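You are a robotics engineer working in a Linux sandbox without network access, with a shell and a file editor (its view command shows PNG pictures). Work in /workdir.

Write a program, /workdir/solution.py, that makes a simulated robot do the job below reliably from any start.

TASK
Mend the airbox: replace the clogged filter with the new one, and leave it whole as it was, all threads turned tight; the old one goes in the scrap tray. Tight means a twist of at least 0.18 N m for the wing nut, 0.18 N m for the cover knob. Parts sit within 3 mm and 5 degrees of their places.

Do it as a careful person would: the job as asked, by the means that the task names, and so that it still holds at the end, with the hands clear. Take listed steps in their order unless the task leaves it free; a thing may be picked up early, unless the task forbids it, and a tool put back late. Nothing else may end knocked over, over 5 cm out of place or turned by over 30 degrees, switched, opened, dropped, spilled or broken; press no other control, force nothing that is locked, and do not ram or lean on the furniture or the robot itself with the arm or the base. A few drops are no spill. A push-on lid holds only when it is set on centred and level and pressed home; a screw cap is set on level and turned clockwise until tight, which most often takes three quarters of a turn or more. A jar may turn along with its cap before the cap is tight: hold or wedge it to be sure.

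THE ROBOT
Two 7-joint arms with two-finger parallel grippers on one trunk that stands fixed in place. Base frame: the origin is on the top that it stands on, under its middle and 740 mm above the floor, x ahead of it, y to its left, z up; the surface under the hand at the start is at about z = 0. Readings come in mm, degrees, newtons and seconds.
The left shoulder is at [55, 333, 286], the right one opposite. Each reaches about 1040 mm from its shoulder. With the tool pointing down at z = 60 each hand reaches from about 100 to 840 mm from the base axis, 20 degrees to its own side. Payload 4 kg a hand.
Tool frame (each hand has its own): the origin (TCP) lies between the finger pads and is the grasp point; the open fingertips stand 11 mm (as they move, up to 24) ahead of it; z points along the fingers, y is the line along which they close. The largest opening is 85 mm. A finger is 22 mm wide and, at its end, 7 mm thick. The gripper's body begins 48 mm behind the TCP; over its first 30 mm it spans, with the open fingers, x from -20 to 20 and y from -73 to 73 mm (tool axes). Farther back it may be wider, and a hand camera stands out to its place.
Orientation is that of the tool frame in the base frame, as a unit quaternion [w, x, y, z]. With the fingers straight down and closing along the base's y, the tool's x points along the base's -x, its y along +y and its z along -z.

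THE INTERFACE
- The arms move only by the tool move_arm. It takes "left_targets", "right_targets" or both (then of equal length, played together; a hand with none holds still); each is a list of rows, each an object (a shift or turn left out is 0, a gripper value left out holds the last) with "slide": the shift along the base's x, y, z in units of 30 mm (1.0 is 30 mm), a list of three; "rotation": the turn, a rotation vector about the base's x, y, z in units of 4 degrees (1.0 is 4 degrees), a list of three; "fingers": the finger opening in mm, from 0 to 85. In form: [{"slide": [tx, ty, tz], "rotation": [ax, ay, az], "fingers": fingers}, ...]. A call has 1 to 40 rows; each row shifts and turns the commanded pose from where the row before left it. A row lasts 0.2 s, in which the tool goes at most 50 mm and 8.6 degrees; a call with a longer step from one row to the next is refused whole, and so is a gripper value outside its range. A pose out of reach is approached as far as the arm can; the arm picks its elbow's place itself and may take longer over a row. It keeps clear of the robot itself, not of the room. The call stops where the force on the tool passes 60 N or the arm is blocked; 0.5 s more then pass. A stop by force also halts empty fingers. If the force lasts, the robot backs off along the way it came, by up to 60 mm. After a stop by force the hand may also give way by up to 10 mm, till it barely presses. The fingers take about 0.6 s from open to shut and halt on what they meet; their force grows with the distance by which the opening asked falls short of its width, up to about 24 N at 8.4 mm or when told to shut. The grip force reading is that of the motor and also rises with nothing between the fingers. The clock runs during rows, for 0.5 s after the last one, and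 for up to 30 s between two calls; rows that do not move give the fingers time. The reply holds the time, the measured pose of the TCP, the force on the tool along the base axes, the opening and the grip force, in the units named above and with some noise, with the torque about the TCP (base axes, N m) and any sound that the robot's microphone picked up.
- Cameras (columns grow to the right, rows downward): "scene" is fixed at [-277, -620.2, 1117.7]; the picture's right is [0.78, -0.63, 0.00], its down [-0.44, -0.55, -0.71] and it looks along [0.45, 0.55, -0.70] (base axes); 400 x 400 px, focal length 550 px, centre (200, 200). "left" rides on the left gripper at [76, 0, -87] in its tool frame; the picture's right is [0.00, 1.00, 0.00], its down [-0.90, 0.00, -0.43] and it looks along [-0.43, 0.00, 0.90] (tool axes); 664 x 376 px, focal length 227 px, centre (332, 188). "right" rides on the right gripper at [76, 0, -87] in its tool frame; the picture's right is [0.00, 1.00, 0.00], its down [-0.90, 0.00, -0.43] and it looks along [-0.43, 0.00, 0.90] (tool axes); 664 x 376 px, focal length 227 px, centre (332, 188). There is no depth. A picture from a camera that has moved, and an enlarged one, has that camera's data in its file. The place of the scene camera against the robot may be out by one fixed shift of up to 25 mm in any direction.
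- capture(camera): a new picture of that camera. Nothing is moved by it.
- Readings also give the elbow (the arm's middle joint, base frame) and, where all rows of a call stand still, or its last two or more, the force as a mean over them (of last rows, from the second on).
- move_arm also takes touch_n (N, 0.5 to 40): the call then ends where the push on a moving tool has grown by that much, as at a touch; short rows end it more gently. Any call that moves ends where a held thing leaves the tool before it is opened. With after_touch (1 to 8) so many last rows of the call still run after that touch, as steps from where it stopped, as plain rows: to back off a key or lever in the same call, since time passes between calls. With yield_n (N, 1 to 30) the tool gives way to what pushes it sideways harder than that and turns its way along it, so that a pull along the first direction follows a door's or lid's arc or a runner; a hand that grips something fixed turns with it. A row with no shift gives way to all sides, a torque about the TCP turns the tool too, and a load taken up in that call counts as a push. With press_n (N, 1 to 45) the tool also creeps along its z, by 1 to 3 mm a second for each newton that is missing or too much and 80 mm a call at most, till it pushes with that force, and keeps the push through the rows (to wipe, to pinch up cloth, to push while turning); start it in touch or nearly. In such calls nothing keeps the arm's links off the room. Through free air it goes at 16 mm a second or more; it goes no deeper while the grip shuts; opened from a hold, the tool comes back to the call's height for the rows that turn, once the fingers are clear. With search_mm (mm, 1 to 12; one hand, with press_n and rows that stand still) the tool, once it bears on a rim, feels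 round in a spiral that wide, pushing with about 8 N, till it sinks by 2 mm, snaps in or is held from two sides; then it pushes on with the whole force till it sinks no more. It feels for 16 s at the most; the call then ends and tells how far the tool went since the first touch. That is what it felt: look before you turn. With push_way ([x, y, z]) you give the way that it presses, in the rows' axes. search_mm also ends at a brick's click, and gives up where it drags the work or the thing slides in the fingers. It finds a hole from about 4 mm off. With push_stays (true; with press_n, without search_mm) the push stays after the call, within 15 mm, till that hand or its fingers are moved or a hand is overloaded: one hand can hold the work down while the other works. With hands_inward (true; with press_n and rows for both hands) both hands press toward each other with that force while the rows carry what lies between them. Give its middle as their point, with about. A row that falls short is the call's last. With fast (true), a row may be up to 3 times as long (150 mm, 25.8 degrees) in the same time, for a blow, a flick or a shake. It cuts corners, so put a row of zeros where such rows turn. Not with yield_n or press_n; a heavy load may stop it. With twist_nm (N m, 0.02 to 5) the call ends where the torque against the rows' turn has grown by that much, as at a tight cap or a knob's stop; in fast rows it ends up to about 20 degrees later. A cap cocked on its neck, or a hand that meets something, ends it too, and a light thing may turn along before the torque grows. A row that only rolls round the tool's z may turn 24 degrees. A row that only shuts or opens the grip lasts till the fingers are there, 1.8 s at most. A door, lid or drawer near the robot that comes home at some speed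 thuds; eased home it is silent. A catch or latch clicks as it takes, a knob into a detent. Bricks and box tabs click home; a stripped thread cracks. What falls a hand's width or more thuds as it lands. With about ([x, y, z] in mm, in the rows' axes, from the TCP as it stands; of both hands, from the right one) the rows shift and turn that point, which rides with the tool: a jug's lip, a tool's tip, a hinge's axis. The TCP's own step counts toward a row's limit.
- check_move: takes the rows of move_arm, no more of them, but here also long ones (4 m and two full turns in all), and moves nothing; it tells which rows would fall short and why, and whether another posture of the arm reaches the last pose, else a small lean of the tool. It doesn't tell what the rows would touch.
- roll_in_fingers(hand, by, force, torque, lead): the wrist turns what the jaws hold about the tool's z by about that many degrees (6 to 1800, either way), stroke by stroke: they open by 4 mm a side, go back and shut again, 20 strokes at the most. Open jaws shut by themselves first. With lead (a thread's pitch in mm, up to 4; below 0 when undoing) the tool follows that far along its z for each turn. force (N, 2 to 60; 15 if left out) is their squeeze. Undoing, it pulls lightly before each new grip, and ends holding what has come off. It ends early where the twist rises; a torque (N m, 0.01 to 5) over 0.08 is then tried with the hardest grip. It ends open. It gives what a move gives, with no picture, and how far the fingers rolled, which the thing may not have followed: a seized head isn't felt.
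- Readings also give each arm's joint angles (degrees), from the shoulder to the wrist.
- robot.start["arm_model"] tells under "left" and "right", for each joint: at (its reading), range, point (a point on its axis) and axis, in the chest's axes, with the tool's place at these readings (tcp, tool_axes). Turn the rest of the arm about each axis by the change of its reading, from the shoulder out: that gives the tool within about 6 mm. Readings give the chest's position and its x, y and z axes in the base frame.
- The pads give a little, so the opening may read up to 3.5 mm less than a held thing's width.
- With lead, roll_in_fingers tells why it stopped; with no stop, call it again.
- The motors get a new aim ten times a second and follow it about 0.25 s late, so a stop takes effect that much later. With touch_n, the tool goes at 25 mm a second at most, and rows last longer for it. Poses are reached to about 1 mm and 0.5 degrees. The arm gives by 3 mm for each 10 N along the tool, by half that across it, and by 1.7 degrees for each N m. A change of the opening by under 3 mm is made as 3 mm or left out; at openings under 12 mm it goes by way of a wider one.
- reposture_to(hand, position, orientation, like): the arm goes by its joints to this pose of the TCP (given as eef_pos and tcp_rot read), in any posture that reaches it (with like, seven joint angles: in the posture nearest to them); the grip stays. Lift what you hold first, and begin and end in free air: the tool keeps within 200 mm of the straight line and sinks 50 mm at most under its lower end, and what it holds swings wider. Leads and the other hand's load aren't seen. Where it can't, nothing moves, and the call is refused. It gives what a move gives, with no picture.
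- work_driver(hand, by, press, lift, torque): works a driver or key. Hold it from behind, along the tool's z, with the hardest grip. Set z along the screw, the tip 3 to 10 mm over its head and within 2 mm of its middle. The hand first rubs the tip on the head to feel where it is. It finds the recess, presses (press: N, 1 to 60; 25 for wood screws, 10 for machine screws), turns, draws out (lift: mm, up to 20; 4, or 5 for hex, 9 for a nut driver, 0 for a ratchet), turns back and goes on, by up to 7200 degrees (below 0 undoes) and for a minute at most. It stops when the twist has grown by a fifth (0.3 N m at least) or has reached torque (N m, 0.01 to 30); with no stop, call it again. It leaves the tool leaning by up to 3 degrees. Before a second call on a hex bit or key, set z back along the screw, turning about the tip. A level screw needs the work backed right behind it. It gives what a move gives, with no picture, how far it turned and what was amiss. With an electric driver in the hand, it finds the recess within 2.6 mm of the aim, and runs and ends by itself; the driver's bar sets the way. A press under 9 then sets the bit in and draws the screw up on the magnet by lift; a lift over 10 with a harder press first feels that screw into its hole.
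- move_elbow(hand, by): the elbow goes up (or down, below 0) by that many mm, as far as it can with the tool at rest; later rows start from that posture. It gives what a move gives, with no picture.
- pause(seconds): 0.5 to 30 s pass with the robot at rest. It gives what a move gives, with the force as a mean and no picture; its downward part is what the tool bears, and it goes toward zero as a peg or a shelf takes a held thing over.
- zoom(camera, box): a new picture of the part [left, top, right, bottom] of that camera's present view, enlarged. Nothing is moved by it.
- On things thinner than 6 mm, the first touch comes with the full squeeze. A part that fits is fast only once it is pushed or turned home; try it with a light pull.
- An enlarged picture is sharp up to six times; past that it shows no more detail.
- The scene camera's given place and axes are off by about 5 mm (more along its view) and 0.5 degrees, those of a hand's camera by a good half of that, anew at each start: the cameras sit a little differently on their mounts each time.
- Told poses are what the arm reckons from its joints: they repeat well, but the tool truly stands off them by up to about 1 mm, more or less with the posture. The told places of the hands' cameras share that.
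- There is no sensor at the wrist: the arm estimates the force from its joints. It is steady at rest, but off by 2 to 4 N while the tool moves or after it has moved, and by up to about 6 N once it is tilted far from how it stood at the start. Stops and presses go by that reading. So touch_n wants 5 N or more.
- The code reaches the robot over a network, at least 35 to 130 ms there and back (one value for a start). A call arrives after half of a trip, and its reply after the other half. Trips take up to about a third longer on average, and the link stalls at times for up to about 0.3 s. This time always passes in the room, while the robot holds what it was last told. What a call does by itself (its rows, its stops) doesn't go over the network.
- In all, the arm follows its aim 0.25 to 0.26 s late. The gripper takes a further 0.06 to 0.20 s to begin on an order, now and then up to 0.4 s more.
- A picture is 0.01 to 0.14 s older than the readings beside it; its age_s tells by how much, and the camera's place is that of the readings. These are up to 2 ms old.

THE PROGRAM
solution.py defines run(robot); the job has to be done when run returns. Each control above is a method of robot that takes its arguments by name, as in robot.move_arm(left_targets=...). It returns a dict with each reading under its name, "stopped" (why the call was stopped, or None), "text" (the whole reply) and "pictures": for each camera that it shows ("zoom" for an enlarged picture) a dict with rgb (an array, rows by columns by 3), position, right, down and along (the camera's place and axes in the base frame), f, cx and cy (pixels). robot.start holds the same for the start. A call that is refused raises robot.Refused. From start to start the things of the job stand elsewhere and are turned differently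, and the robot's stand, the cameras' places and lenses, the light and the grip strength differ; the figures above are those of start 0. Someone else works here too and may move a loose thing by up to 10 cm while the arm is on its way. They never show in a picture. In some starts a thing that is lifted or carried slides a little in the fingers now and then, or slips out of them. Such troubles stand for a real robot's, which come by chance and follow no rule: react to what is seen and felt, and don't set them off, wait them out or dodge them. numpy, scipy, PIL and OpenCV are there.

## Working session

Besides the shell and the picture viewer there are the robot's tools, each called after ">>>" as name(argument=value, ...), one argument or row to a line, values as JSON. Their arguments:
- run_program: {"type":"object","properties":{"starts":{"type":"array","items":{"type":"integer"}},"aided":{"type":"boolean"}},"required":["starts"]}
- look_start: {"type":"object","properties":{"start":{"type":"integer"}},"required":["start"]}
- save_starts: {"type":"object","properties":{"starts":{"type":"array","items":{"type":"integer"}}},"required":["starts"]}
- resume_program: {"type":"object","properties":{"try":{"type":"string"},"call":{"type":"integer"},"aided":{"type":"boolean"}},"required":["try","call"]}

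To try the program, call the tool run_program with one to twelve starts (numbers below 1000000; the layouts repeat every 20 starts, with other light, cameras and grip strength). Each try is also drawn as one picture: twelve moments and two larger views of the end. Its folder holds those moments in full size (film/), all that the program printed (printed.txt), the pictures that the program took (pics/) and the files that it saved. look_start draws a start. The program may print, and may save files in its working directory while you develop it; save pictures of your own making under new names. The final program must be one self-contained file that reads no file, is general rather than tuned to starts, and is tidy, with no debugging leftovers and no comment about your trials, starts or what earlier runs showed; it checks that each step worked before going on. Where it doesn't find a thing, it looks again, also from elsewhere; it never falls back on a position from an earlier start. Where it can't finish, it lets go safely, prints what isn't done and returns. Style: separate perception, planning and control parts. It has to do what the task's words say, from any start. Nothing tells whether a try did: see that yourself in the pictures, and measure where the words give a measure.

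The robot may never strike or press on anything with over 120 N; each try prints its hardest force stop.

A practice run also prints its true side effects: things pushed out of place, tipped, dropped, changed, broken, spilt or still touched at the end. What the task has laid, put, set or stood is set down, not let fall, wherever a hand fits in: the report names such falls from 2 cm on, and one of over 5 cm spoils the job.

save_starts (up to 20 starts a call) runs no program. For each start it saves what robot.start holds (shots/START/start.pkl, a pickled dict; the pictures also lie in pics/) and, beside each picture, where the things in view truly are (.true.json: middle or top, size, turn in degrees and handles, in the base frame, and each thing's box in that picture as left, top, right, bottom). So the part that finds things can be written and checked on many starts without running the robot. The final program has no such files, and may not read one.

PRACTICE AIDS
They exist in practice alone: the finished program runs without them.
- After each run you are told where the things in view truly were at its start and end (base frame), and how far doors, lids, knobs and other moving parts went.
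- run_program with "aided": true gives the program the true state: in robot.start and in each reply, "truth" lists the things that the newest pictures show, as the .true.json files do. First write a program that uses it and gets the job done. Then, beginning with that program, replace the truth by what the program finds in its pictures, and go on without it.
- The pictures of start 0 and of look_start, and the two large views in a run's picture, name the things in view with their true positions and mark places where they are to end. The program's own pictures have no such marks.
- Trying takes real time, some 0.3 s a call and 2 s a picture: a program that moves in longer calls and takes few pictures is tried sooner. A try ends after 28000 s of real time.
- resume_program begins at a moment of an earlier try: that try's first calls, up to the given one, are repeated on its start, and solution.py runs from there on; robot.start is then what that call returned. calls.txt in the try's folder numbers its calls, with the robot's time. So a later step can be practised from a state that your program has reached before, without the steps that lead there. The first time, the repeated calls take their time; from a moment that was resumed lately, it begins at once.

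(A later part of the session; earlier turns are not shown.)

```bash
cd /workdir; wc -l src/*; cat dev/build.sh; cat src/f_find.py
```

```text
   132 src/a_head.py
   108 src/b_shape.py
   130 src/c_parts.py
    96 src/d_view.py
    84 src/e_fit.py
   257 src/f_find.py
   201 src/f_scene.py
   283 src/g_plan.py
   126 src/g_planner.py
   196 src/h_hand.py
    46 src/h_mover.py
   437 src/i_job.py
    66 src/z_dev.py
    20 src/zz_chaos.txt
    28 src/zz_drops.txt
     9 src/zz_elbow.txt
  2219 total
#!/bin/sh
# build.sh [dev]  -> solution.py
cd /workdir/src; cat [a-y]_*.py > /workdir/dev/clean.py
if [ "$1" = dev ]; then cat /workdir/dev/clean.py z_dev.py $2 > ../solution.py; else cp /workdir/dev/clean.py ../solution.py; fi
cd /tmp && python3 -c "exec(compile(open('/workdir/solution.py').read(),'s','exec'))" && wc -l /workdir/dev/clean.py


LEAST_MERIT, FAIR_MERIT, SURE_MERIT = 0.3, 0.45, 0.52


def spins(part, step):
    """The turns about its axis under which a part has to be looked for."""
    period = part.shape.period
    return np.arange(0, period, step) if period else [part.pose.spin if part.pose else 0.0]


def colour_share(view, colour, points):
    """The share of these points that the picture shows in this colour."""
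    pixels = np.round(view.project(points)).astype(int)
    pixels = pixels[view.shows(pixels)]
    return view.coloured(colour)[pixels[:, 1], pixels[:, 0]].mean() if len(pixels) else 1.0


def best_fit(view, part, poses, radius, others=(), tilt=0.01, floor=None):
    """Merit and pose of the best fit near one of these poses.

    With a floor, the part has to rest on that level and to be mostly in sight.
    """
    shape, fits = part.shape, [(0.0, None)]
    give = [9, 9, 4, tilt, tilt, 6 if shape.period or 10 < poses[0].tilt < 170 else 0.01]
    for _, pose in sweep(view, shape, poses, radius, others)[:3]:
        pose, merit = refine([view], shape, pose, give, others)
        merit *= min(1.0, colour_share(view, part.colour, pose(shape.bulk)) / part.colour.share)
        if floor is not None:
            whole = shape.contour(pose.inverse()(view.camera.p))
            merit *= min(1.0, 1.6 * len(view.contour(shape, pose, others)[0]) / len(whole))
            merit *= np.interp(shape.lowest(pose) - floor, [-10, -4, 6, 14], [0, 1, 1, 0])
        fits.append((merit, pose))
    return likeliest(fits)


def recognise(view, part, poses, radius, others=(), tilt=0.01):
    """The part's pose, if the picture shows it near one of these poses."""
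    merit, pose = best_fit(view, part, poses, radius, others, tilt)
    return pose if merit > LEAST_MERIT else None


def fit_resting(view, part, place, radius, others=()):
    """Merit and pose of the part standing or lying near this place, on its level."""
    shape = part.shape
    poses = [shape.resting(turn(UP * spin), place) for spin in spins(part, 6)]
    fits = [best_fit(view, part, poses, radius, others, floor=place[2])]
    if fits[0][0] > SURE_MERIT and abs(fits[0][1].p[2] - place[2]) < 4:
        return fits[0]
    merit, pose = best_fit(view, part, poses, radius, others, 4, place[2])
    fits.append((merit - 0.04, pose))
    for tilt, roll in part.rests:
        poses = [shape.resting(turn(UP * way) @ turn([0, tilt, 0]) @ turn(UP * roll), place)
                 for way in (spins(part, 6) if tilt == 180 else range(0, 360, 10))]
        fits.append(best_fit(view, part, poses, radius, others, 4, place[2]))
    return likeliest(fits)


def fit_snagged(view, part, stud, others=()):
    """Merit and pose of the part caught on the stud above its seat, perhaps askew."""
    tilts = [np.zeros(3)] + [tilt * heading(way) for tilt in (8, 16) for way in range(0, 360, 45)]
    poses = [Pose(level(stud, part.seat + rise), turn(tilt) @ turn(UP * spin))
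             for rise in range(0, 31, 5) for tilt in tilts for spin in spins(part, 12)]
    return best_fit(view, part, poses, 12, others, tilt=5)


def on_level(view, part, pose, z, others=()):
    """Fit again with the part's height held at z, which makes its place more exact."""
    eye, middle = view.camera.p, pose(part.shape.middle)
    shift = (middle - eye) * (z - pose.p[2]) / (middle[2] - eye[2])
    give = [3, 3, 0.05, 0.01, 0.01, 4 if part.shape.period else 0.01]
    return refine([view], part.shape, pose.moved(shift), give, others, COARSE_TO_FINE[2:])[0]


def on_axis(view, part, pose, stud, others=()):
    """Fit again with the part held on the stud's axis, which makes its height more exact."""
    eye, middle = view.camera.p, pose(part.shape.middle)
    ray = middle - eye
    z = pose.p[2] + ray[2] * ((stud - middle)[:2] @ ray[:2]) / (ray[:2] @ ray[:2])
    give = [0.03, 0.03, 3, 0.01, 0.01, 4]
    return refine([view], part.shape, upright(level(stud, z), pose.spin), give, others,
                  COARSE_TO_FINE[1:])[0]


def calibrate(views, cover, knob):
    """From several views of the shut airbox: the camera's mount, the cover's and knob's poses."""
    rows, offsets, turns = [], [], []
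    for view in views:
        above = [(knob.shape, cover.pose.moved(UP * cover.shape.height))]
        pose = recognise(view, cover, [cover.pose], 18, above)
        if pose is None:
            return None
        rows.append(np.hstack([np.eye(3)[:, :2], -view.told.R]))
        offsets.append(pose.p - UP * cover.seat)
        tops = [upright(pose.p + UP * cover.shape.height, spin) for spin in spins(knob, 4)]
        turns.append(np.exp(2j * np.pi * sweep(view, knob.shape, tops, 2)[0][1].spin / knob.shape.period))
    guess = np.linalg.lstsq(np.vstack(rows), np.concatenate(offsets), rcond=None)[0]
    spin = np.angle(sum(turns)) * knob.shape.period / (2 * np.pi)

    def unpack(state):
        return (Pose(guess[2:] + state[:3], turn(state[3:6])),
                upright(level(guess[:2] + state[6:8], cover.seat)),
                upright(level(guess[:2] + state[8:10], knob.seat), spin + state[10]))

    def arrange(state):
        mount, below, above = unpack(state)
        terms = []
        for view, stray in zip(views, state[11:].reshape(-1, 3)):
            terms.append((view, mount, cover.shape, below.moved(stray), [(knob.shape, above)]))
            terms.append((view, mount, knob.shape, above.moved(stray), ()))
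        return terms

    state, met = align(arrange, [3] * 3 + [0.4] * 3 + [3] * 4 + [5] + [0.15] * 3 * len(views))
    return unpack(state) if met > LEAST_MERIT else None


def bare_table(view, seeds=None):
    """Mask of the table's top where nothing lies on it: the calm stretch that most seed pixels are in."""
    sharp = 2.2 + 1.5 * view.grain
    calm = cv2.erode(((view.steepness < sharp) & view.coloured(TABLE)).astype(np.uint8), disc(2))
    labels = ndimage.label(calm)[0]
    columns, rows = (view.table_pixels() if seeds is None else seeds).T
    votes = np.bincount(labels[rows, columns], minlength=2)
    bare = cv2.dilate((labels == 1 + votes[1:].argmax()).astype(np.uint8), disc(2)) > 0
    labels = ndimage.label(~bare)[0]
    return ~np.isin(labels, labels[~bare & (view.steepness > 1.7 * sharp)])


def likely_places(view, part, z):
    """Places at height z where a wide picture shows a patch of the part's colour and size."""
    mask = ~bare_table(view) if part.colour in (GREY, STEEL) else view.coloured(part.colour)
    mask = ndimage.binary_fill_holes(cv2.morphologyEx(mask.astype(np.uint8), cv2.MORPH_CLOSE, disc(2)))
    depth = cv2.GaussianBlur(cv2.distanceTransform(mask.astype(np.uint8), cv2.DIST_L2, 5), (0, 0), 1.5)
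    rows, columns = np.nonzero((depth > 0.8) & (depth == ndimage.maximum_filter(depth, 11)))
    found = []
    for place, size in zip(view.onto(np.column_stack([columns, rows]), z), depth[rows, columns]):
        share = size / view.scale(place) / part.shape.bound
        if 0.15 < share < 1.6 and -90 < place[0] < 750 and abs(place[1]) < 700:
            found.append((abs(np.log(share / 0.7)), place))
    places = []
    for _, place in sorted(found, key=lambda item: item[0]):
        if all(apart(place, other) > 0.5 * part.shape.bound for other in places):
            places.append(place)
    return places


class TableMap:
    """How high things may stand on each cell of the table, carved from wide pictures."""

    CELL, CORNER, SIZE, CEILING = 5.0, np.array([-100.0, -750.0]), (190, 300), 280

    def __init__(self, views):
        self.places = np.moveaxis(np.indices(self.SIZE), 0, -1) * self.CELL + self.CORNER
        self.heights = np.full(self.SIZE, self.CEILING, np.float32)
        self.strays = np.zeros(self.SIZE, bool)     # cells that something has come to lie on since
        for view in views:
            bare = bare_table(view).astype(np.float32)
            for z in range(0, self.CEILING, 10):
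                points = np.dstack([self.places, np.full(self.SIZE, z)])
                free = view.sample(bare, view.project(points)) > 0.5
                self.heights[free] = np.minimum(self.heights[free], z)

    def around(self, place, radius):
        return np.linalg.norm(self.places - place[:2], axis=2) < radius

    def cells(self, points):
        index = np.round((points[..., :2] - self.CORNER) / self.CELL).astype(int)
        return tuple(np.moveaxis(np.clip(index, 0, np.array(self.SIZE) - 1), -1, 0))

    def outline_airbox(self, stud):
        """Put the airbox's true heights in the place of what the pictures leave standing there."""
        x, y = np.moveaxis(self.places - stud[:2], 2, 0)

        def box(angle, start, end, half):
            c, s, _ = heading(angle)
            return (start < c * x + s * y) & (c * x + s * y < end) & (np.abs(c * y - s * x) < half)

        start, end, half, thickness = AIRBOX[0]
        angles = np.arange(0, 360, 3)
        filled = np.array([(self.heights[box(angle, start, end, half)] > 0).mean() for angle in angles])
        angle = bearing(sum(heading(a) for a in angles[filled > filled.max() - 0.02]))
        self.cap(box(angle, start - 30, end + 30, half + 30), thickness)
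        for *extent, height in AIRBOX:
            self.heights[box(angle, *extent)] = height
        self.heights[self.around(stud, DISH_RADIUS)] = DISH_TOP

    def outline_robot(self, shoulders):
        """Put in the foot of the robot's trunk and the columns under its shoulders."""
        trunk = self.around(np.zeros(3), 50)
        self.heights[trunk] = np.maximum(self.heights[trunk], 90)
        for shoulder in shoulders:
            self.heights[self.around(shoulder, 58)] = 420

    def fill_hollows(self):
        """Close the gaps in tall things, where a plain side of theirs may have passed for the table."""
        tall = cv2.morphologyEx(self.heights * (self.heights > 150), cv2.MORPH_CLOSE, disc(60 / self.CELL))
        self.heights = np.maximum(self.heights, tall)

    def in_sight(self, eye, points, heights):
        """Which points the eye sees past things of these heights."""
        shown = np.ones(len(points), bool)
        for rise in range(6, 280, 6):
            ray = points + (eye - points) * np.minimum(rise / (eye[2] - points[:, 2:]), 1)
            shown &= heights[self.cells(ray)] < ray[:, 2]
        return shown

    def cap(self, cells, height):
        """Take note that nothing but known parts stands higher than this on these cells."""
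        self.heights[cells] = np.minimum(self.heights[cells], height)
        self.strays[cells] = False

    def low_places(self, near):
        """Places, nearest first, that between them take in the low things a part may have landed on."""
        places, chosen = self.places[(self.heights > 0) & (self.heights < 10) & self.around(near, 200)], []
        for place in places[np.argsort(np.linalg.norm(places - near[:2], axis=1))]:
            if all(apart(place, other) > 50 for other in chosen):
                chosen.append(level(place, 2))
        return chosen

    def mark_strays(self, place, radius, covered):
        self.strays[self.around(place, radius)] = covered

    def stray_heights(self):
        """How tall the things on the stray cells may be, judged by their size."""
        labels, count = ndimage.label(self.strays)
        radii = ndimage.maximum(ndimage.distance_transform_edt(self.strays), labels, range(count + 1))
        return np.float32(np.clip(2.2 * self.CELL * np.array(radii), 40, 90)[labels] * self.strays)

    def notice(self, view, cells, known, load=()):
        """Mark those of the cells that a wide picture shows to be covered, past the known heights."""
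        points = np.dstack([self.places, np.zeros(self.SIZE)])[cells]
        pixels = view.project(points)
        shown = view.shows(pixels) & (pixels[:, 1] < view.project(view.tool([16, 0, 26]))[1])
        shown &= (known[cells] == 0) & self.in_sight(view.camera.p, points, known)
        if len(load):
            hull = cv2.convexHull(view.project(load).astype(np.float32))
            shown &= np.array([cv2.pointPolygonTest(hull, tuple(pixel), True) < -12 for pixel in pixels])
        seeds = np.round(pixels[shown]).astype(int)
        self.strays[self.cells(points[shown])] = ~bare_table(view, seeds)[seeds[:, 1], seeds[:, 0]]
        labels = ndimage.label(self.strays)[0]
        self.strays &= np.bincount(labels.ravel())[labels] > 5


def find_tray(views, table, tray):
    """The pose of that island of the map which has the tray's size and its pale floor."""
    solid = cv2.morphologyEx((table.heights > 0).astype(np.uint8), cv2.MORPH_OPEN, disc(6))
    labels, count = ndimage.label(solid)
    best, least = None, 35.0
    for label in range(1, count + 1):
        middle, sides, angle = cv2.minAreaRect(table.places[labels == label].astype(np.float32))
        pose = upright(level(middle, 0), angle + 90 * (sides[1] > sides[0]))
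        misfit = np.abs(np.sort(sides)[::-1] - 2 * tray.shape.points[:, :2].max(0) - 21).max()
        pale = np.median([colour_share(view, PALE, pose(tray.shape.bulk)) for view in views])
        misfit += 80 * max(0.0, 0.45 - pale)
        if misfit < least:
            best, least = pose, misfit
    return best
```

```bash
cd /workdir; cat src/e_fit.py; cat dev/t13.py
```

```text
COARSE_TO_FINE = (2.0, 1.3, 0.8, 0.5, 0.35, 0.35)


def align(arrange, give, reaches=COARSE_TO_FINE):
    """Pull models onto the edges in some pictures; gives the state and the share of edges met.

    arrange(state) lists (view, mount, shape, pose, others); `give` says how far each entry
    of the state is expected to stray from zero.
    """
    give = np.asarray(give, float)
    state, met = np.zeros(len(give)), 0.0
    for reach in reaches:
        nudged = [arrange(state + 0.01 * step) for step in np.eye(len(give))]
        slopes, gaps, merits = [], [], []
        for k, (view, mount, shape, pose, others) in enumerate(arrange(state)):
            view.camera = view.told @ mount
            points, pixels, normals = view.contour(shape, pose, others)
            if len(points) == 0:
                continue
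            scale = view.scale(pose(shape.middle))
            offsets, merit = view.edges_near(pixels, normals, max(1.5, reach * scale))
            moved = [view.project(terms[k][3](points), view.told @ terms[k][1]) for terms in nudged]
            slopes.append(((np.array(moved) - pixels) * normals).sum(2).T / (0.01 * scale))
            gaps.append(offsets / scale)
            merits.append(merit)
        if not gaps:
            return state, 0.0
        slopes, gaps, merits = np.vstack(slopes), np.concatenate(gaps), np.concatenate(merits)
        step = np.zeros(len(give))
        for spread in reach * np.array([1.0, 0.6, 0.4, 0.3]):
            weights = merits / (1 + ((gaps - slopes @ step) / spread) ** 2) / (1.2 * reach) ** 2
            normal = slopes.T @ (slopes * weights[:, None]) + np.diag(give ** -2.0)
            step = np.linalg.solve(normal, slopes.T @ (weights * gaps) - state / give ** 2)
        state += step
        met = np.mean(merits * np.exp(-((gaps - slopes @ step) / reach) ** 2))
    return state, met


def refine(views, shape, pose, give, others=(), reaches=COARSE_TO_FINE):
    """The pose near this one that fits best; `give` is for x, y, z and the turns about them."""
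    mounts = [view.told.inverse() @ view.camera for view in views]

    def arrange(state):
        moved = pose.moved(state[:3], state[3:])
        return [(view, mount, shape, moved, others) for view, mount in zip(views, mounts)]

    state, met = align(arrange, give, reaches)
    return pose.moved(state[:3], state[3:]), met


def edge_maps(view, tolerance):
    """For each of twelve directions, how clear an edge lies within so many pixels."""
    gx, gy = view.slopes
    xx, xy, yy = (gx * gx).mean(2), (gx * gy).mean(2), (gy * gy).mean(2)
    direction = np.degrees(np.arctan2(2 * xy, xx - yy)) / 2
    clear = np.maximum(view.steepness - 2.5 * view.grain, 0)
    clear = clear / (clear + 3 * view.grain)
    maps = [cv2.dilate(clear * np.clip(1.5 - np.abs(wrap(direction - angle, 180)) / 14, 0, 1), disc(tolerance))
            for angle in range(0, 180, 15)]
    return np.array([cv2.GaussianBlur(m.astype(np.float32), (0, 0), 0.4 + tolerance / 3) for m in maps])


def sweep(view, shape, poses, radius, others=()):
    """Slide each pose level within the radius; gives (score, best place) for each, best first."""
    scale = view.scale(poses[0].p)
    step = max(1.0, 1.5 / scale, radius / 25)
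    maps = edge_maps(view, 0.55 * step * scale)
    grid = np.mgrid[-radius:radius + step:step, -radius:radius + step:step, 0:1].reshape(3, -1).T
    grid = grid[np.linalg.norm(grid, axis=1) <= radius]
    found = []
    for pose in poses:
        points, _, normals = view.contour(shape, pose, others)
        if len(points) < 20:
            continue
        some = np.linspace(0, len(points) - 1, 160).astype(int)
        bins = np.round(np.arctan2(normals[some, 1], normals[some, 0]) * 12 / np.pi).astype(int) % 12
        pixels = np.round(view.project(pose(points[some]) + grid[:, None])).astype(int)
        shown = view.shows(pixels)
        pixels *= shown[..., None]
        scores = (maps[bins, pixels[..., 1], pixels[..., 0]] * shown).mean(1)
        found.append((scores.max(), pose.moved(grid[scores.argmax()])))
    return sorted(found, key=lambda item: -item[0])
from vt import *
exec(open('clean.py').read(),ns); globals().update(ns)
def survey_views(run):
    out=[]
    for f in sorted(glob.glob(run+'/v0[0-9]*.pkl')):
        d=pickle.load(open(f,'rb'))
        if d['who'].endswith('survey') and d['f']<260: out.append(view(f[:-4]))
        if 'measure' in d['who']: break
    return out[-4:]
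if __name__=='__main__':
  ims=[]
  for k in (17,11,19):
    for v in survey_views(f'/workdir/runs/016_start{k}'):
        im=v.raw[...,::-1].copy(); b=bare_table(v); im[b,1]=np.minimum(255,im[b,1].astype(int)+45); ims.append(im)
  mont(ims,4,s=.66)
```

```bash
cd /workdir; cat src/f_scene.py; cat dev/vt.py
```

```text
class Scene:
    """What is known of the table: its map, the stud's place, and where each part was last seen."""

    def __init__(self):
        self.parts = make_parts()
        self.knob, self.cover, self.nut, self.retainer, self.old, self.new, self.tray = self.parts
        self.table, self.stud = None, None

    def known(self):
        return [part for part in self.parts if part.pose and not part.lost]

    def over_stud(self, z, spin=0.0):
        return upright(level(self.stud, z), spin)

    def on_stud(self, pose):
        return apart(pose.p, self.stud) < 10.5 and pose.p[2] > 25 and pose.tilt < 35

    def is_fitted(self, part):
        """Whether the part sits squarely on its seat, or has begun on its thread."""
        highest = part.thread - 0.8 if part.pitch else part.seat + 1.5
        return apart(part.pose.p, self.stud) < 2.5 and part.pose.tilt < 4 and 25 < part.pose.p[2] < highest

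    def is_aside(self, part):
        """Whether the part rests on the table, clear of the airbox."""
        return apart(part.middle, self.stud) >= 70 + part.shape.radius and part.foot <= 15

    def is_pierced(self, part, pose):
        """Whether the stud would run through a part that lay at this pose."""
        outline = cv2.convexHull(pose(part.shape.points)[:, :2].astype(np.float32))
        return pose.tilt > 35 and cv2.pointPolygonTest(outline, self.stud[:2].tolist(), True) > 4

    def in_tray(self, part):
        x, y, z = self.tray.pose.inverse()(part.middle)
        return abs(x) < 50 and abs(y) < 35 and z < 40

    def screens(self, part, place):
        """The bodies that may hide some of the part if its middle is at this place."""
        return [(STUD_SHAPE, Pose(self.stud))] + [
            (other.shape, other.pose) for other in self.known()
            if other is not part and other.middle[2] > place[2] and apart(other.middle, place) < 90]

    def heights(self, *without, strays=True):
        """The table's map with the stud on it, and all known parts but these."""
        table = self.table
        heights = np.maximum(table.heights, table.stray_heights() * strays)
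        heights[table.around(self.stud, 10)] = STUD_TOP
        for part in (part for part in self.known() if part not in without):
            points = part.pose(part.shape.points)
            corners = cv2.convexHull(np.column_stack(table.cells(points)[::-1]).astype(np.int32))
            stroke = 1 if part is self.tray else cv2.FILLED
            cells = cv2.drawContours(np.zeros(table.SIZE, np.uint8), [corners], 0, 1, stroke) > 0
            heights[cells] = np.maximum(heights[cells], points[:, 2].max())
        return heights

    def chart(self, views, shoulders):
        """Make the map from wide pictures in which the cover and the new filter have been spotted."""
        table = TableMap(views)
        self.tray.pose = find_tray(views, table, self.tray)
        missing = [part.name for part in (self.cover, self.new, self.tray) if part.pose is None]
        if missing:
            raise Mishap("found no " + " and no ".join(missing))
        if self.stud is None:
            self.stud = level(self.cover.middle, STUD_TOP)
            self.knob.pose = self.over_stud(self.knob.seat)
        for part in self.known():
            if part.foot < 10:
                table.cap(table.around(part.middle, part.shape.radius + 20), TRAY_FLOOR * (part is self.tray))
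        table.outline_airbox(self.stud)
        table.fill_hollows()
        table.outline_robot(shoulders)
        self.table = table


class Sight:
    """Brings the scene up to date from pictures that a hand takes from where it is."""

    def __init__(self, scene, worker):
        self.scene, self.worker = scene, worker

    @staticmethod
    def spot(hand, view, part, z):
        """Look more closely at what might be the part, standing at height z, in a wide picture."""
        shape = part.shape
        for place in likely_places(view, part, z + shape.middle[2])[:8]:
            closer = hand.look(place, 1.5 * shape.bound + 15)
            pose = recognise(closer, part, [upright(level(place, z))], 0.5 * shape.bound + 12)
            if pose:
                return Pose(level(pose.p, z), pose.R)
        return None

    def note_strays(self, hand):
        """Note what lies below the hand that was not there before."""
        table = self.scene.table
        known = cv2.dilate(self.scene.heights(hand.load, strays=False), disc(15 / table.CELL))
        table.notice(hand.look(), table.around(hand.aim.p, 110), known, hand.pose(hand.load_points))

    def on_stud(self, part):
        """Whether the part sits on the stud, and how."""
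        scene, shape = self.scene, part.shape
        heights = np.linspace(part.seat, part.thread, 3) if part.pitch else [part.seat]
        poses = [scene.over_stud(z, spin) for z in heights for spin in spins(part, 6)]
        view = self.worker.look(level(scene.stud, part.seat + shape.height * 0.7), shape.radius + 18)
        others = scene.screens(part, poses[0](shape.middle))
        pose = recognise(view, part, poses, 4, others)
        if pose and part.pitch and scene.on_stud(pose):
            pose = on_axis(view, part, pose, scene.stud, others)
        elif pose and abs(pose.p[2] - part.seat) < 2:
            pose = on_level(view, part, pose, part.seat, others)
        elif pose and abs(pose.p[2] - part.seat) > 8:
            pose = None
        part.pose, part.lost = pose or part.pose, pose is None
        return not part.lost

    def snagged(self, part):
        """Whether the part hangs on the stud above its seat, and how."""
        scene = self.scene
        middle = level(scene.stud, part.seat + 15) + part.shape.middle
        view = self.worker.look(middle, part.shape.radius + 30)
        merit, pose = fit_snagged(view, part, scene.stud, scene.screens(part, middle))
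        if merit > FAIR_MERIT and scene.on_stud(pose) and not part.is_doubtful(pose):
            part.pose, part.lost = pose, False
        return not part.lost

    def resting(self, hand, part):
        """Whether the part rests about where it is thought to, and how."""
        place = level(part.middle, part.foot if part.foot > 25 else 1.0)
        view, others = hand.look(part.middle, part.shape.bound + 22), self.scene.screens(part, part.middle)
        merit, pose = fit_resting(view, part, place, 18, others)
        part.lost = merit < LEAST_MERIT or self.scene.is_pierced(part, pose)
        if part.lost:
            return False
        foot = part.shape.lowest(pose)
        floor = min((0.0, TRAY_FLOOR), key=lambda z: abs(z - foot))
        if hand is not self.worker:
            pose = pose.moved(UP * (np.round(place[2] - 1) - foot))
        elif abs(foot - floor) < 2:
            pose = on_level(view, part, pose, pose.p[2] + floor - foot, others)
        part.pose = pose
        self.scene.table.mark_strays(part.middle, part.shape.bound + 10, False)
        return True

    def in_hand(self, hand):
        """Measure how the held part sits in the fingers; tells where that puts it."""
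        part, tool = hand.load, hand.pose
        part.pose = expected = tool @ hand.hold
        turns = np.arange(-30, 31, 6) if part.shape.period else [0]
        view = hand.look(expected(part.shape.middle * 1.4), part.shape.radius + 20)
        others, pinch = [(STUD_SHAPE, Pose(self.scene.stud))], Pose(expected(UP * part.pinch))
        for pivots in ((0,), (-8, 8, -16, 16), (-24, 24, -32, 32)):
            swung = [pinch.moved(0, tool.R[:, 1] * a) @ pinch.inverse() @ expected for a in pivots]
            poses = [pose.moved(-UP * drop, pose.axis * a) for pose in swung for drop in (0, 5, 10, 15) for a in turns]
            pose = recognise(view, part, poses, 4, others, tilt=3)
            if pose:
                break
        if pose is None:
            raise Mishap("it is not to be seen in the fingers")
        if np.linalg.norm(np.cross(pose.axis, expected.axis)) < 0.025 and abs(pose.p[2] - expected.p[2]) < 1.2:
            straight = expected.moved(pose.p - expected.p, UP * wrap(pose.spin - expected.spin))
            pose = on_level(view, part, straight, expected.p[2], others)
        part.pose, hand.hold = pose, tool.inverse() @ pose
        return pose

    def tray_shift(self, hand):
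        """How far the tray, below the loaded hand, stands from where it was thought to."""
        tray, believed = self.scene.tray, self.scene.tray.pose
        poses = [believed.moved(0, UP * spin) for spin in (-6, -3, 0, 3, 6)]
        seen = recognise(hand.look(), tray, poses, 28, [(hand.load.shape, hand.pose @ hand.hold)])
        tray.pose = seen and upright(level(seen.p, 0), seen.spin)
        if seen is None:
            self.scene.table.mark_strays(believed.p, 150, True)
            raise Mishap("the tray is not where it was")
        return tray.pose.p - believed.p

    def scan(self, hand, part, last):
        """Merit and pose of the likeliest sight of a part that was lost at this last place."""
        scene, shape, view = self.scene, part.shape, hand.look()
        eye, middle, heights = view.camera.p, min(shape.middle[2], shape.radius), scene.heights(strays=False)

        def in_the_open(point):
            return scene.table.in_sight(eye, point[None], heights)[0]

        patches = sorted(likely_places(view, part, middle), key=lambda place: apart(place, last))
        places = [level(place, 1) for place in patches if in_the_open(level(place, shape.height + 12))][:8]
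        if apart(eye, last) < 150:
            deck = max([other.deck for other in scene.known() if scene.on_stud(other.pose)] + [DISH_TOP - 5])
            places += [level(scene.stud, deck)] + scene.table.low_places(last)[:10]
        fits = [(0.0, None)]
        for place in places:
            centre = place + UP * middle
            if not view.shows(view.project(centre), 12) or view.behind_fingers(centre[None])[0]:
                continue
            closer = hand.look(centre, shape.bound + 44)
            merit, pose = fit_resting(closer, part, place, 40, scene.screens(part, centre))
            seen = pose and (place[2] > 25 or in_the_open(pose(shape.middle) + 20 * UP))
            if seen and not scene.is_pierced(part, pose):
                fits.append((min(merit, FAIR_MERIT) if part.is_doubtful(pose) else merit, pose))
            if fits[-1][0] > FAIR_MERIT:
                break
        return likeliest(fits)
# offline helpers
import sys,pickle,glob,cv2,numpy as np
ns={}
def load_src(*names):
    src=''.join(open(f'/workdir/src/{n}.py').read() for n in names); exec(compile(src,'src','exec'),ns); return ns
def pic(path):
    d=pickle.load(open(path+'.pkl','rb'))
    if 'rgb' not in d: d['rgb']=cv2.imread(path+'.png')[...,::-1].copy()
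    return d
def view(path,mount=None,w=None):
    d=pic(path); Pose=ns['Pose']
    if 'R' in d: tool=Pose(d['p'],d['R']); w=d['w']
    else:
        Rc=np.column_stack([d['right'],d['down'],d['along']]); Rt=np.column_stack([[0,1,0],[-.903,0,-.43],[-.43,0,.903]])
        R=Rc@Rt.T; tool=Pose(d['position']-R@[76,0,-87],R); w=w or 85
    v=ns['View'](d,tool,w,mount or (Pose(*d['mount']) if 'mount' in d else Pose()),d.get('grey',np.array([135,128,117.]))); v.raw=d['rgb']; v.truth={t['name']:t for t in (d.get('truth') or [])}; v.name=path
    return v
def overlay(v,items,crop=True,s=1):
    im=np.ascontiguousarray(v.raw[...,::-1]); 
    if s!=1: im=cv2.resize(im,None,fx=s,fy=s,interpolation=cv2.INTER_CUBIC)
    for k,(sh,po) in enumerate(items):
        _,px,n=v.contour(sh,po,[it for j,it in enumerate(items) if j!=k])
        for p in px: cv2.circle(im,tuple(np.round(((p+.5)*s-.5)*8).astype(int)),7,(0,255,0),-1,cv2.LINE_AA,3)
    im=im[::-1,::-1]; h,w=im.shape[:2]
    return np.ascontiguousarray(im[:,(w-h)//2:(w+h)//2] if crop and w>h else im)
def mont(ims,c,name='/workdir/dev/v.png',s=1):
    if s!=1: ims=[cv2.resize(i,None,fx=s,fy=s,interpolation=cv2.INTER_AREA) for i in ims]
    H=max(i.shape[0] for i in ims); W=max(i.shape[1] for i in ims)
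    out=np.zeros((H*((len(ims)+c-1)//c),W*c,3),np.uint8)
    for k,i in enumerate(ims): out[k//c*H:k//c*H+i.shape[0],k%c*W:k%c*W+i.shape[1]]=i
    cv2.imwrite(name,out)
```

```bash
cd /workdir; cat src/i_job.py
```

```text
# ======================================================================================
# Skills: perception, planning and control working together
# ======================================================================================

class Skill:
    """What every skill works with; the worker is the hand that does all work on the airbox."""

    def __init__(self, sight, planner, mover):
        self.sight, self.planner, self.mover = sight, planner, mover
        self.scene, self.hands, self.worker = planner.scene, planner.hands, planner.worker


class Finding(Skill):
    """Goes and looks for things."""

    surveys = 0

    def survey(self):
        """Map the table from high up, from other places each time; find airbox, new filter and tray."""
        scene, views = self.scene, []
        shift = 45 * heading(140 * self.surveys) * (self.surveys > 0)
        self.surveys += 1
        for side, tool in STATIONS:
            hand = self.hands[side]
            self.mover.fly(hand, tool.moved(shift))
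            views.append(hand.look())
            for part, z in ((scene.cover, scene.cover.seat), (scene.new, 0)):
                part.pose = part.pose or self.sight.spot(hand, views[-1], part, z)
            if hand is not self.worker:
                self.mover.rest(hand)
        scene.chart(views, [hand.reach.shoulder for hand in self.hands.values()])

    def measure(self):
        """Look at the airbox from all sides, to learn the stud's place and the camera's."""
        scene, hand, views = self.scene, self.worker, []
        hand.mount = Pose()
        for turned, z in ((60, 290), (20, 195), (-70, 195), (-160, 195), (-220, 290), (-240, 195)):
            self.mover.travel(hand, tool_pose(level(scene.stud, z), self.planner.work_yaw() + turned), 85)
            views.append(hand.look(level(scene.stud, 115), 60))
        found = calibrate(views, scene.cover, scene.knob)
        if found is None:
            scene.cover.pose = scene.stud = None
            self.survey()
            raise Mishap("the cover and its knob were not seen clearly")
        hand.mount, scene.cover.pose, scene.knob.pose = found
        scene.stud = level(scene.knob.pose.p, STUD_TOP)
        for part in (scene.nut, scene.retainer, scene.old):
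            part.pose = scene.over_stud(part.seat)

    def inspect(self, part):
        """Go and look at the part from close above; tells whether it is where it was thought to be."""
        stud, hand = self.scene.stud, self.worker
        if self.scene.on_stud(part.pose):
            above = max(STUD_TOP, part.seat + part.shape.height) + 32
            yaw = tool_yaw(hand.aim) if apart(hand.aim.p, stud) < 20 else self.planner.work_yaw()
            self.mover.travel(hand, tool_pose(level(stud, above), yaw), part.opening)
            return self.sight.on_stud(part) or self.sight.snagged(part)
        part.pose = part.righted
        _, tool, hand = self.planner.grip(part)
        self.mover.travel(hand, tool.moved(UP * HOVER), part.opening)
        self.sight.note_strays(hand)
        _, tool, hand = self.planner.grip(part)
        self.mover.travel(hand, self.planner.outlook(part, tool), part.opening)
        return self.sight.resting(hand, part)

    def sightings(self, part, last):
        """Go from lookout to lookout; yields the clear sights of a lost part at once, the doubtful ones last."""
        doubtful = []
        for hand, tool in self.planner.lookouts(last):
            self.mover.travel(hand, tool, 85)
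            merit, pose = self.sight.scan(hand, part, last)
            if merit > FAIR_MERIT:
                yield pose
            elif merit > LEAST_MERIT:
                doubtful.append((merit, pose))
        for _, pose in sorted(doubtful, key=lambda fit: -fit[0]):
            yield pose

    def locate(self, part):
        """Go and look at the part where it was last; if it is not there, search for it."""
        scene, last = self.scene, part.pose
        if part.lost and apart(last.p, scene.stud) < 30:
            part.pose = scene.over_stud(part.seat)
        if (not part.lost or scene.on_stud(part.pose)) and self.inspect(part):
            return
        for pose in self.sightings(part, last.p):
            part.pose, part.lost = pose, False
            scene.table.mark_strays(part.middle, part.shape.bound + 45, False)
            try:
                if self.inspect(part):
                    return
            except Mishap as mishap:
                print(f"looking for the {part.name}: {mishap}")
                part.lost = True
                for hand in self.hands.values():
                    hand.withdraw()
        part.pose = last
        raise Mishap("it is nowhere to be seen")


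class Handling(Skill):
    """Picks loose parts up and sets them down."""

    def __init__(self, finding):
        super().__init__(finding.sight, finding.planner, finding.mover)
        self.finding = finding

    def take(self, part):
        """Get a loose part, just seen, into the worker's fingers along its axis; stand it up first if need be."""
        for _ in range(6):
            cost, tool, hand = self.planner.grip(part)
            if hand is self.worker and cost < BLOCKED and part.is_square_to(tool):
                self.mover.grasp(hand, part, tool)
                hand.rise(12, step=4)
                return
            if cost < BLOCKED or not (self.clear_hindrance(part) or self.shove(part)):
                self.carry_aside(hand, part, tool)
            self.finding.locate(part)
        raise Mishap("it could not be got hold of from above")

    def carry_aside(self, hand, part, tool, clear_of=None):
        """Take a loose part with this grip and stand it on a free spot."""
        self.mover.grasp(hand, part, tool)
        hand.rise(12, step=4)
        self.sight.in_hand(hand)
        self.park(hand, clear_of)

    def clear_hindrance(self, part):
        """Set aside a loose part that keeps the fingers from this one; tells whether there was any."""
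        other = self.planner.hindrance(part)
        if other is None:
            return False
        self.finding.locate(other)
        cost, tool, hand = self.planner.grip(other)
        if cost < BLOCKED:
            self.carry_aside(hand, other, tool, part.middle)
        return cost < BLOCKED

    def shove(self, part):
        """Push a hemmed-in part into the open with the shut fingers; tells whether there was room to."""
        cost, tool, hand = self.planner.shove(part)
        if cost >= BLOCKED:
            return False
        shift = SHOVE * unit(level(part.middle - tool.p, 0))
        self.mover.travel(hand, tool.moved(UP * 30), 0)
        if hand.feel_down(tool.p[2]):
            raise Mishap("the fingers met something on their way down")
        part.lost = True
        hand.move(tool.moved(shift), step=4, touch_n=10)
        part.pose, part.lost = part.pose.moved(level(hand.pose.p - tool.p, 0) - shift / 8), False
        hand.move(hand.aim.moved(-shift / 15))
        hand.rise(LOOK_RISE, step=15)
        return True

    def park(self, hand, clear_of=None):
        """Set the held part down on a free spot, if need be well away from some place."""
        table, shape = self.scene.table, hand.load.shape
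        for _ in range(4):
            tool = self.planner.parking(hand, clear_of)
            self.mover.travel(hand, tool.moved(UP * 60))
            self.sight.note_strays(hand)
            if not table.strays[table.around((tool @ hand.hold)(shape.middle), shape.radius + 22)].any():
                break
        self.set_down(hand, 0)

    def put_in_tray(self):
        hand, part = self.worker, self.worker.load
        _, tool = self.planner.tray_setting(part, stance(part.shape, hand.hold, hand.span))
        if tool is None:
            raise Mishap("the arm cannot bring it to the tray")
        self.mover.travel(hand, tool.moved(UP * 70))
        hand.move(hand.aim.moved(self.sight.tray_shift(hand)))
        self.set_down(hand, TRAY_FLOOR)

    def set_down(self, hand, z):
        """Lower the held part till it bears on a surface at this height, and let go of it."""
        shape = hand.load.shape
        hand.rise(min(0, z + 30 - shape.lowest(hand.aim @ hand.hold)), step=22)
        for _ in range(3):
            pose = self.sight.in_hand(hand)
            place = level(pose(shape.middle), shape.lowest(pose) + 5)
            most = np.clip(185 - hand.aim.tilt, 30, MOST_LEAN)
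            tool = upright(place, tool_yaw(hand.aim)) @ stance(shape, hand.hold, hand.span, most)
            if hand.aim.angle_to(tool) > 2.5:
                hand.move(tool, step=10)
            if not hand.feel_down(hand.aim.p[2] - shape.lowest(hand.aim @ hand.hold) + z - 12):
                raise Mishap("it met no surface to stand on")
            leeway = 12 if tool.tilt < 140 else 5.5 if tool.tilt < 160 else 2.5
            if abs(shape.lowest(hand.pose @ hand.hold) - z) < max(leeway, 9 * (hand is not self.worker)):
                hand.release()
                hand.rise(LOOK_RISE, step=15)
                return
            hand.rise(8)
        self.scene.table.mark_strays(place, shape.radius, True)
        raise Mishap("something lies where it was to stand")


class Fitting(Skill):
    """Takes parts off the stud and puts them on it."""

    ENOUGH_TWIST, AIMED_TWIST = 0.28, 0.5       # N m; the task asks for 0.18

    def take(self, part, tool=None):
        """Get a part, just seen on the stud, off it; ends holding it."""
        if part.pitch:
            self.unscrew(part)
        else:
            self.mover.grasp(self.worker, part, tool or grip_on(part, part.pose, self.planner.work_yaw()))
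        self.lift_off()

    def lift_off(self):
        hand = self.worker
        hand.rise(np.clip(STUD_TOP - (hand.aim @ hand.hold).p[2], 0, 14), step=3)
        hand.rise(STUD_TOP + 10 - (hand.aim @ hand.hold).p[2], step=12)

    def slip_on(self, part):
        """Lower the held part over the stud to its seat or thread, feeling round if it catches."""
        scene, hand, end = self.scene, self.worker, part.thread or part.seat
        self.sight.in_hand(hand)
        spin = part.pose.spin + self.planner.work_yaw() - tool_yaw(hand.aim) if part.pitch or part is scene.new else 0
        self.mover.travel(hand, scene.over_stud(STUD_TOP + 10, spin) @ hand.hold.inverse())
        rounds = [np.zeros(3)] * 3 + [r * heading(a) for r in (0.8, 1.6) for a in (0, 180, 60, 240, 120, 300)]
        pose = self.sight.in_hand(hand)
        for offset in rounds:
            tool = scene.over_stud(pose.p[2], spin).moved(offset) @ hand.hold.inverse()
            hand.move(tool)
            hand.move(tool.moved(-UP * 1.5))
            hand.feel_down(hand.aim.p[2] - (pose.p[2] - end) - 2)
            pose = self.sight.in_hand(hand)
            if pose.p[2] < end + 1.3:
                return
            hand.rise(5)
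            pose = pose.moved(UP * 5)
        raise Mishap("it does not go over the stud")

    def regrip(self, part, wanted_yaw):
        """With open fingers round the part on the stud: roll to its flats and shut them."""
        hand, easy = self.worker, self.planner.work_yaw() - 90
        yaw = wanted_yaw + wrap(part.pose.spin - wanted_yaw, part.shape.period)
        tool = grip_on(part, self.scene.over_stud(part.pose.p[2]), yaw)
        joint = hand.reading("joint angles")[6]
        change = (yaw - easy) - (joint + wrap(tool_yaw(hand.aim) - easy - joint))
        if abs(change) > 1:
            hand.roll(change)
        if hand.aim.p[2] > tool.p[2] + 5:
            self.mover.grasp(hand, part, tool)
        else:
            hand.move(tool)
            hand.close(part)

    def is_caught(self):
        """Pull lightly: whether the thread holds the part."""
        hand = self.worker
        before = hand.pose.p[2]
        hand.rise(3)
        caught = hand.pose.p[2] - before < 1.5
        hand.rise(-3)
        return caught

    def check(self, part):
        if not self.sight.on_stud(part):
            raise Mishap("it is no longer on the stud")

    def unscrew(self, part):
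        """Turn the part off its thread, half a turn at a time; ends holding it."""
        hand = self.worker
        for _ in range(24):
            self.regrip(part, self.planner.work_yaw() - 180)
            hand.roll(180, part.pitch)
            if part.pose.p[2] > part.thread - 2.5 and not self.is_caught():
                return
            hand.release()
            self.check(part)
        raise Mishap("it does not come off its thread")

    def start_thread(self, part):
        """Turn the held part, resting on its thread, till the thread has taken it."""
        hand, stud = self.worker, self.scene.stud
        for _ in range(3):
            hand.rise(-1)
            hand.follow(hand.helix(stud, -180, part.pitch, 8), twist_nm=self.AIMED_TWIST)
            hand.rise(1)
            if self.is_caught():
                hand.release()
                self.check(part)
                return
            hand.follow(hand.helix(stud, wrap(self.planner.work_yaw() - tool_yaw(hand.aim) - 90) + 90, 0, 8))
            hand.feel_down(hand.aim.p[2] - 4)
        raise Mishap("its thread does not take")

    def wind_tight(self, part):
        """Turn on for half a turn at most, the last of it step by step; gives the twist that it then held."""
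        hand = self.worker
        start, shut = tool_yaw(hand.aim), hand.width
        hand.follow(hand.helix(hand.aim.p, -165, part.pitch, 3), twist_nm=0.3)
        twists = [0.0]
        while len(twists) < 12 and wrap(start - tool_yaw(hand.aim) - 90) < 95:
            hand.follow(hand.helix(hand.aim.p, -4, part.pitch, 4), linger=2)
            twists.append(hand.twist)
            if np.mean(twists[-2:]) > self.AIMED_TWIST or hand.width > shut + 0.7:
                break
        hand.release()
        return twists[-1] - hand.twist

    def tighten(self, part):
        """Run the part down its thread, and turn it till it has twice held enough twist."""
        hand, held = self.worker, []
        for _ in range(30):
            self.regrip(part, self.planner.work_yaw())
            if part.pose.p[2] - part.seat > part.pitch:
                hand.roll(-180, part.pitch, twist_nm=self.AIMED_TWIST)
                hand.release()
            else:
                held.append(self.wind_tight(part))
            self.check(part)
            if len(held) > 1 and min(held[-2:]) >= self.ENOUGH_TWIST and part.pose.p[2] < part.seat + 1.5:
                print(f"The {part.name} holds {held[-1]:.2f} N m.")
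                return
        raise Mishap("it does not get tight")


# ======================================================================================
# The job
# ======================================================================================

class Job:
    """The steps in their order; each begins by looking where its part is, so it can be tried again."""

    TRIES = 6

    def __init__(self, robot):
        readings = dict(robot.start)
        self.hands = {side: Hand(robot, side, readings) for side in ("right", "left")}
        self.worker, self.scene = self.hands["right"], Scene()
        self.sight = Sight(self.scene, self.worker)
        self.planner = Planner(self.scene, self.hands, self.worker)
        self.mover = Mover(self.planner)
        self.finding = Finding(self.sight, self.planner, self.mover)
        self.fitting = Fitting(self.sight, self.planner, self.mover)
        self.handling = Handling(self.finding)

    def steps(self):
        scene = self.scene
        stack = [scene.knob, scene.cover, scene.nut, scene.retainer]
        return [("look over the table", self.finding.survey), ("measure the airbox", self.finding.measure),
                *((f"take off the {part.name}", self.take_off, part) for part in stack),
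                ("put the clogged filter in the scrap tray", self.scrap, scene.old),
                *((f"put on the {part.name}", self.put_on, part) for part in [scene.new] + stack[::-1]),
                ("see that the clogged filter is still in the tray", self.scrap, scene.old)]

    def run(self):
        steps = self.steps()
        while steps and self.persist(*steps[0]):
            steps.pop(0)
        self.let_go()
        print("Not done: " + "; ".join(step[0] for step in steps) if steps else "The airbox is mended.")

    def persist(self, title, action, *parts):
        """Try a step till it has worked, avoiding the grips that came to nothing; tells whether it has."""
        planner = self.planner
        planner.shunned = []
        for attempt in range(self.TRIES):
            planner.chosen = None
            try:
                action(*parts)
                return True
            except Exception as mishap:     # a refused call or a fit that breaks down is a mishap, too
                print(f"{title}: {mishap}")
                planner.shunned += [planner.chosen] if planner.chosen else []
                self.let_go(rest=attempt % 2 == 1)
        return False

    def let_go(self, rest=True):
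        """Set down whatever is held, and get the hands clear."""
        for hand in self.hands.values():
            for action in [self.unload, Hand.withdraw] + [self.mover.rest] * rest:
                try:
                    action(hand)
                except Exception as mishap:
                    print(f"clearing the {hand.side} hand: {mishap}")

    def unload(self, hand):
        if hand.load and self.scene.on_stud(hand.pose @ hand.hold):
            if hand.load.pitch and self.fitting.is_caught():
                hand.release()
            else:
                self.fitting.lift_off()
        if hand.load:
            self.handling.park(hand)

    def pick_up(self, part, tool=None):
        if self.scene.on_stud(part.pose):
            self.fitting.take(part, tool)
        else:
            self.handling.take(part)

    def take_off(self, part):
        self.finding.locate(part)
        if not self.scene.is_aside(part):
            self.pick_up(part)
            self.handling.park(self.worker)
            if not self.sight.resting(self.worker, part):
                raise Mishap("it does not stand where it was put")

    def scrap(self, part):
        scene = self.scene
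        if scene.tray.pose is None:
            self.finding.survey()
        self.finding.locate(part)
        if part.fell or not scene.in_tray(part):
            self.pick_up(part, self.planner.scrapping_grip(part) if scene.on_stud(part.pose) else None)
            self.handling.put_in_tray()
            if not (self.sight.resting(self.worker, part) and scene.in_tray(part)):
                raise Mishap("it is not in the tray")

    def put_on(self, part):
        hand = self.worker
        self.finding.locate(part)
        if part.fell or not self.scene.is_fitted(part):
            self.pick_up(part)
            self.fitting.slip_on(part)
            if part.pitch:
                self.fitting.start_thread(part)
            else:
                hand.release()
                self.finding.locate(part)
        if part.pitch:
            self.fitting.tighten(part)
        elif not self.scene.is_fitted(part):
            raise Mishap("it is not seated")
        hand.rise(max(0, STUD_TOP + 45 - hand.aim.p[2]), step=15)


def run(robot):
    Job(robot).run()
```

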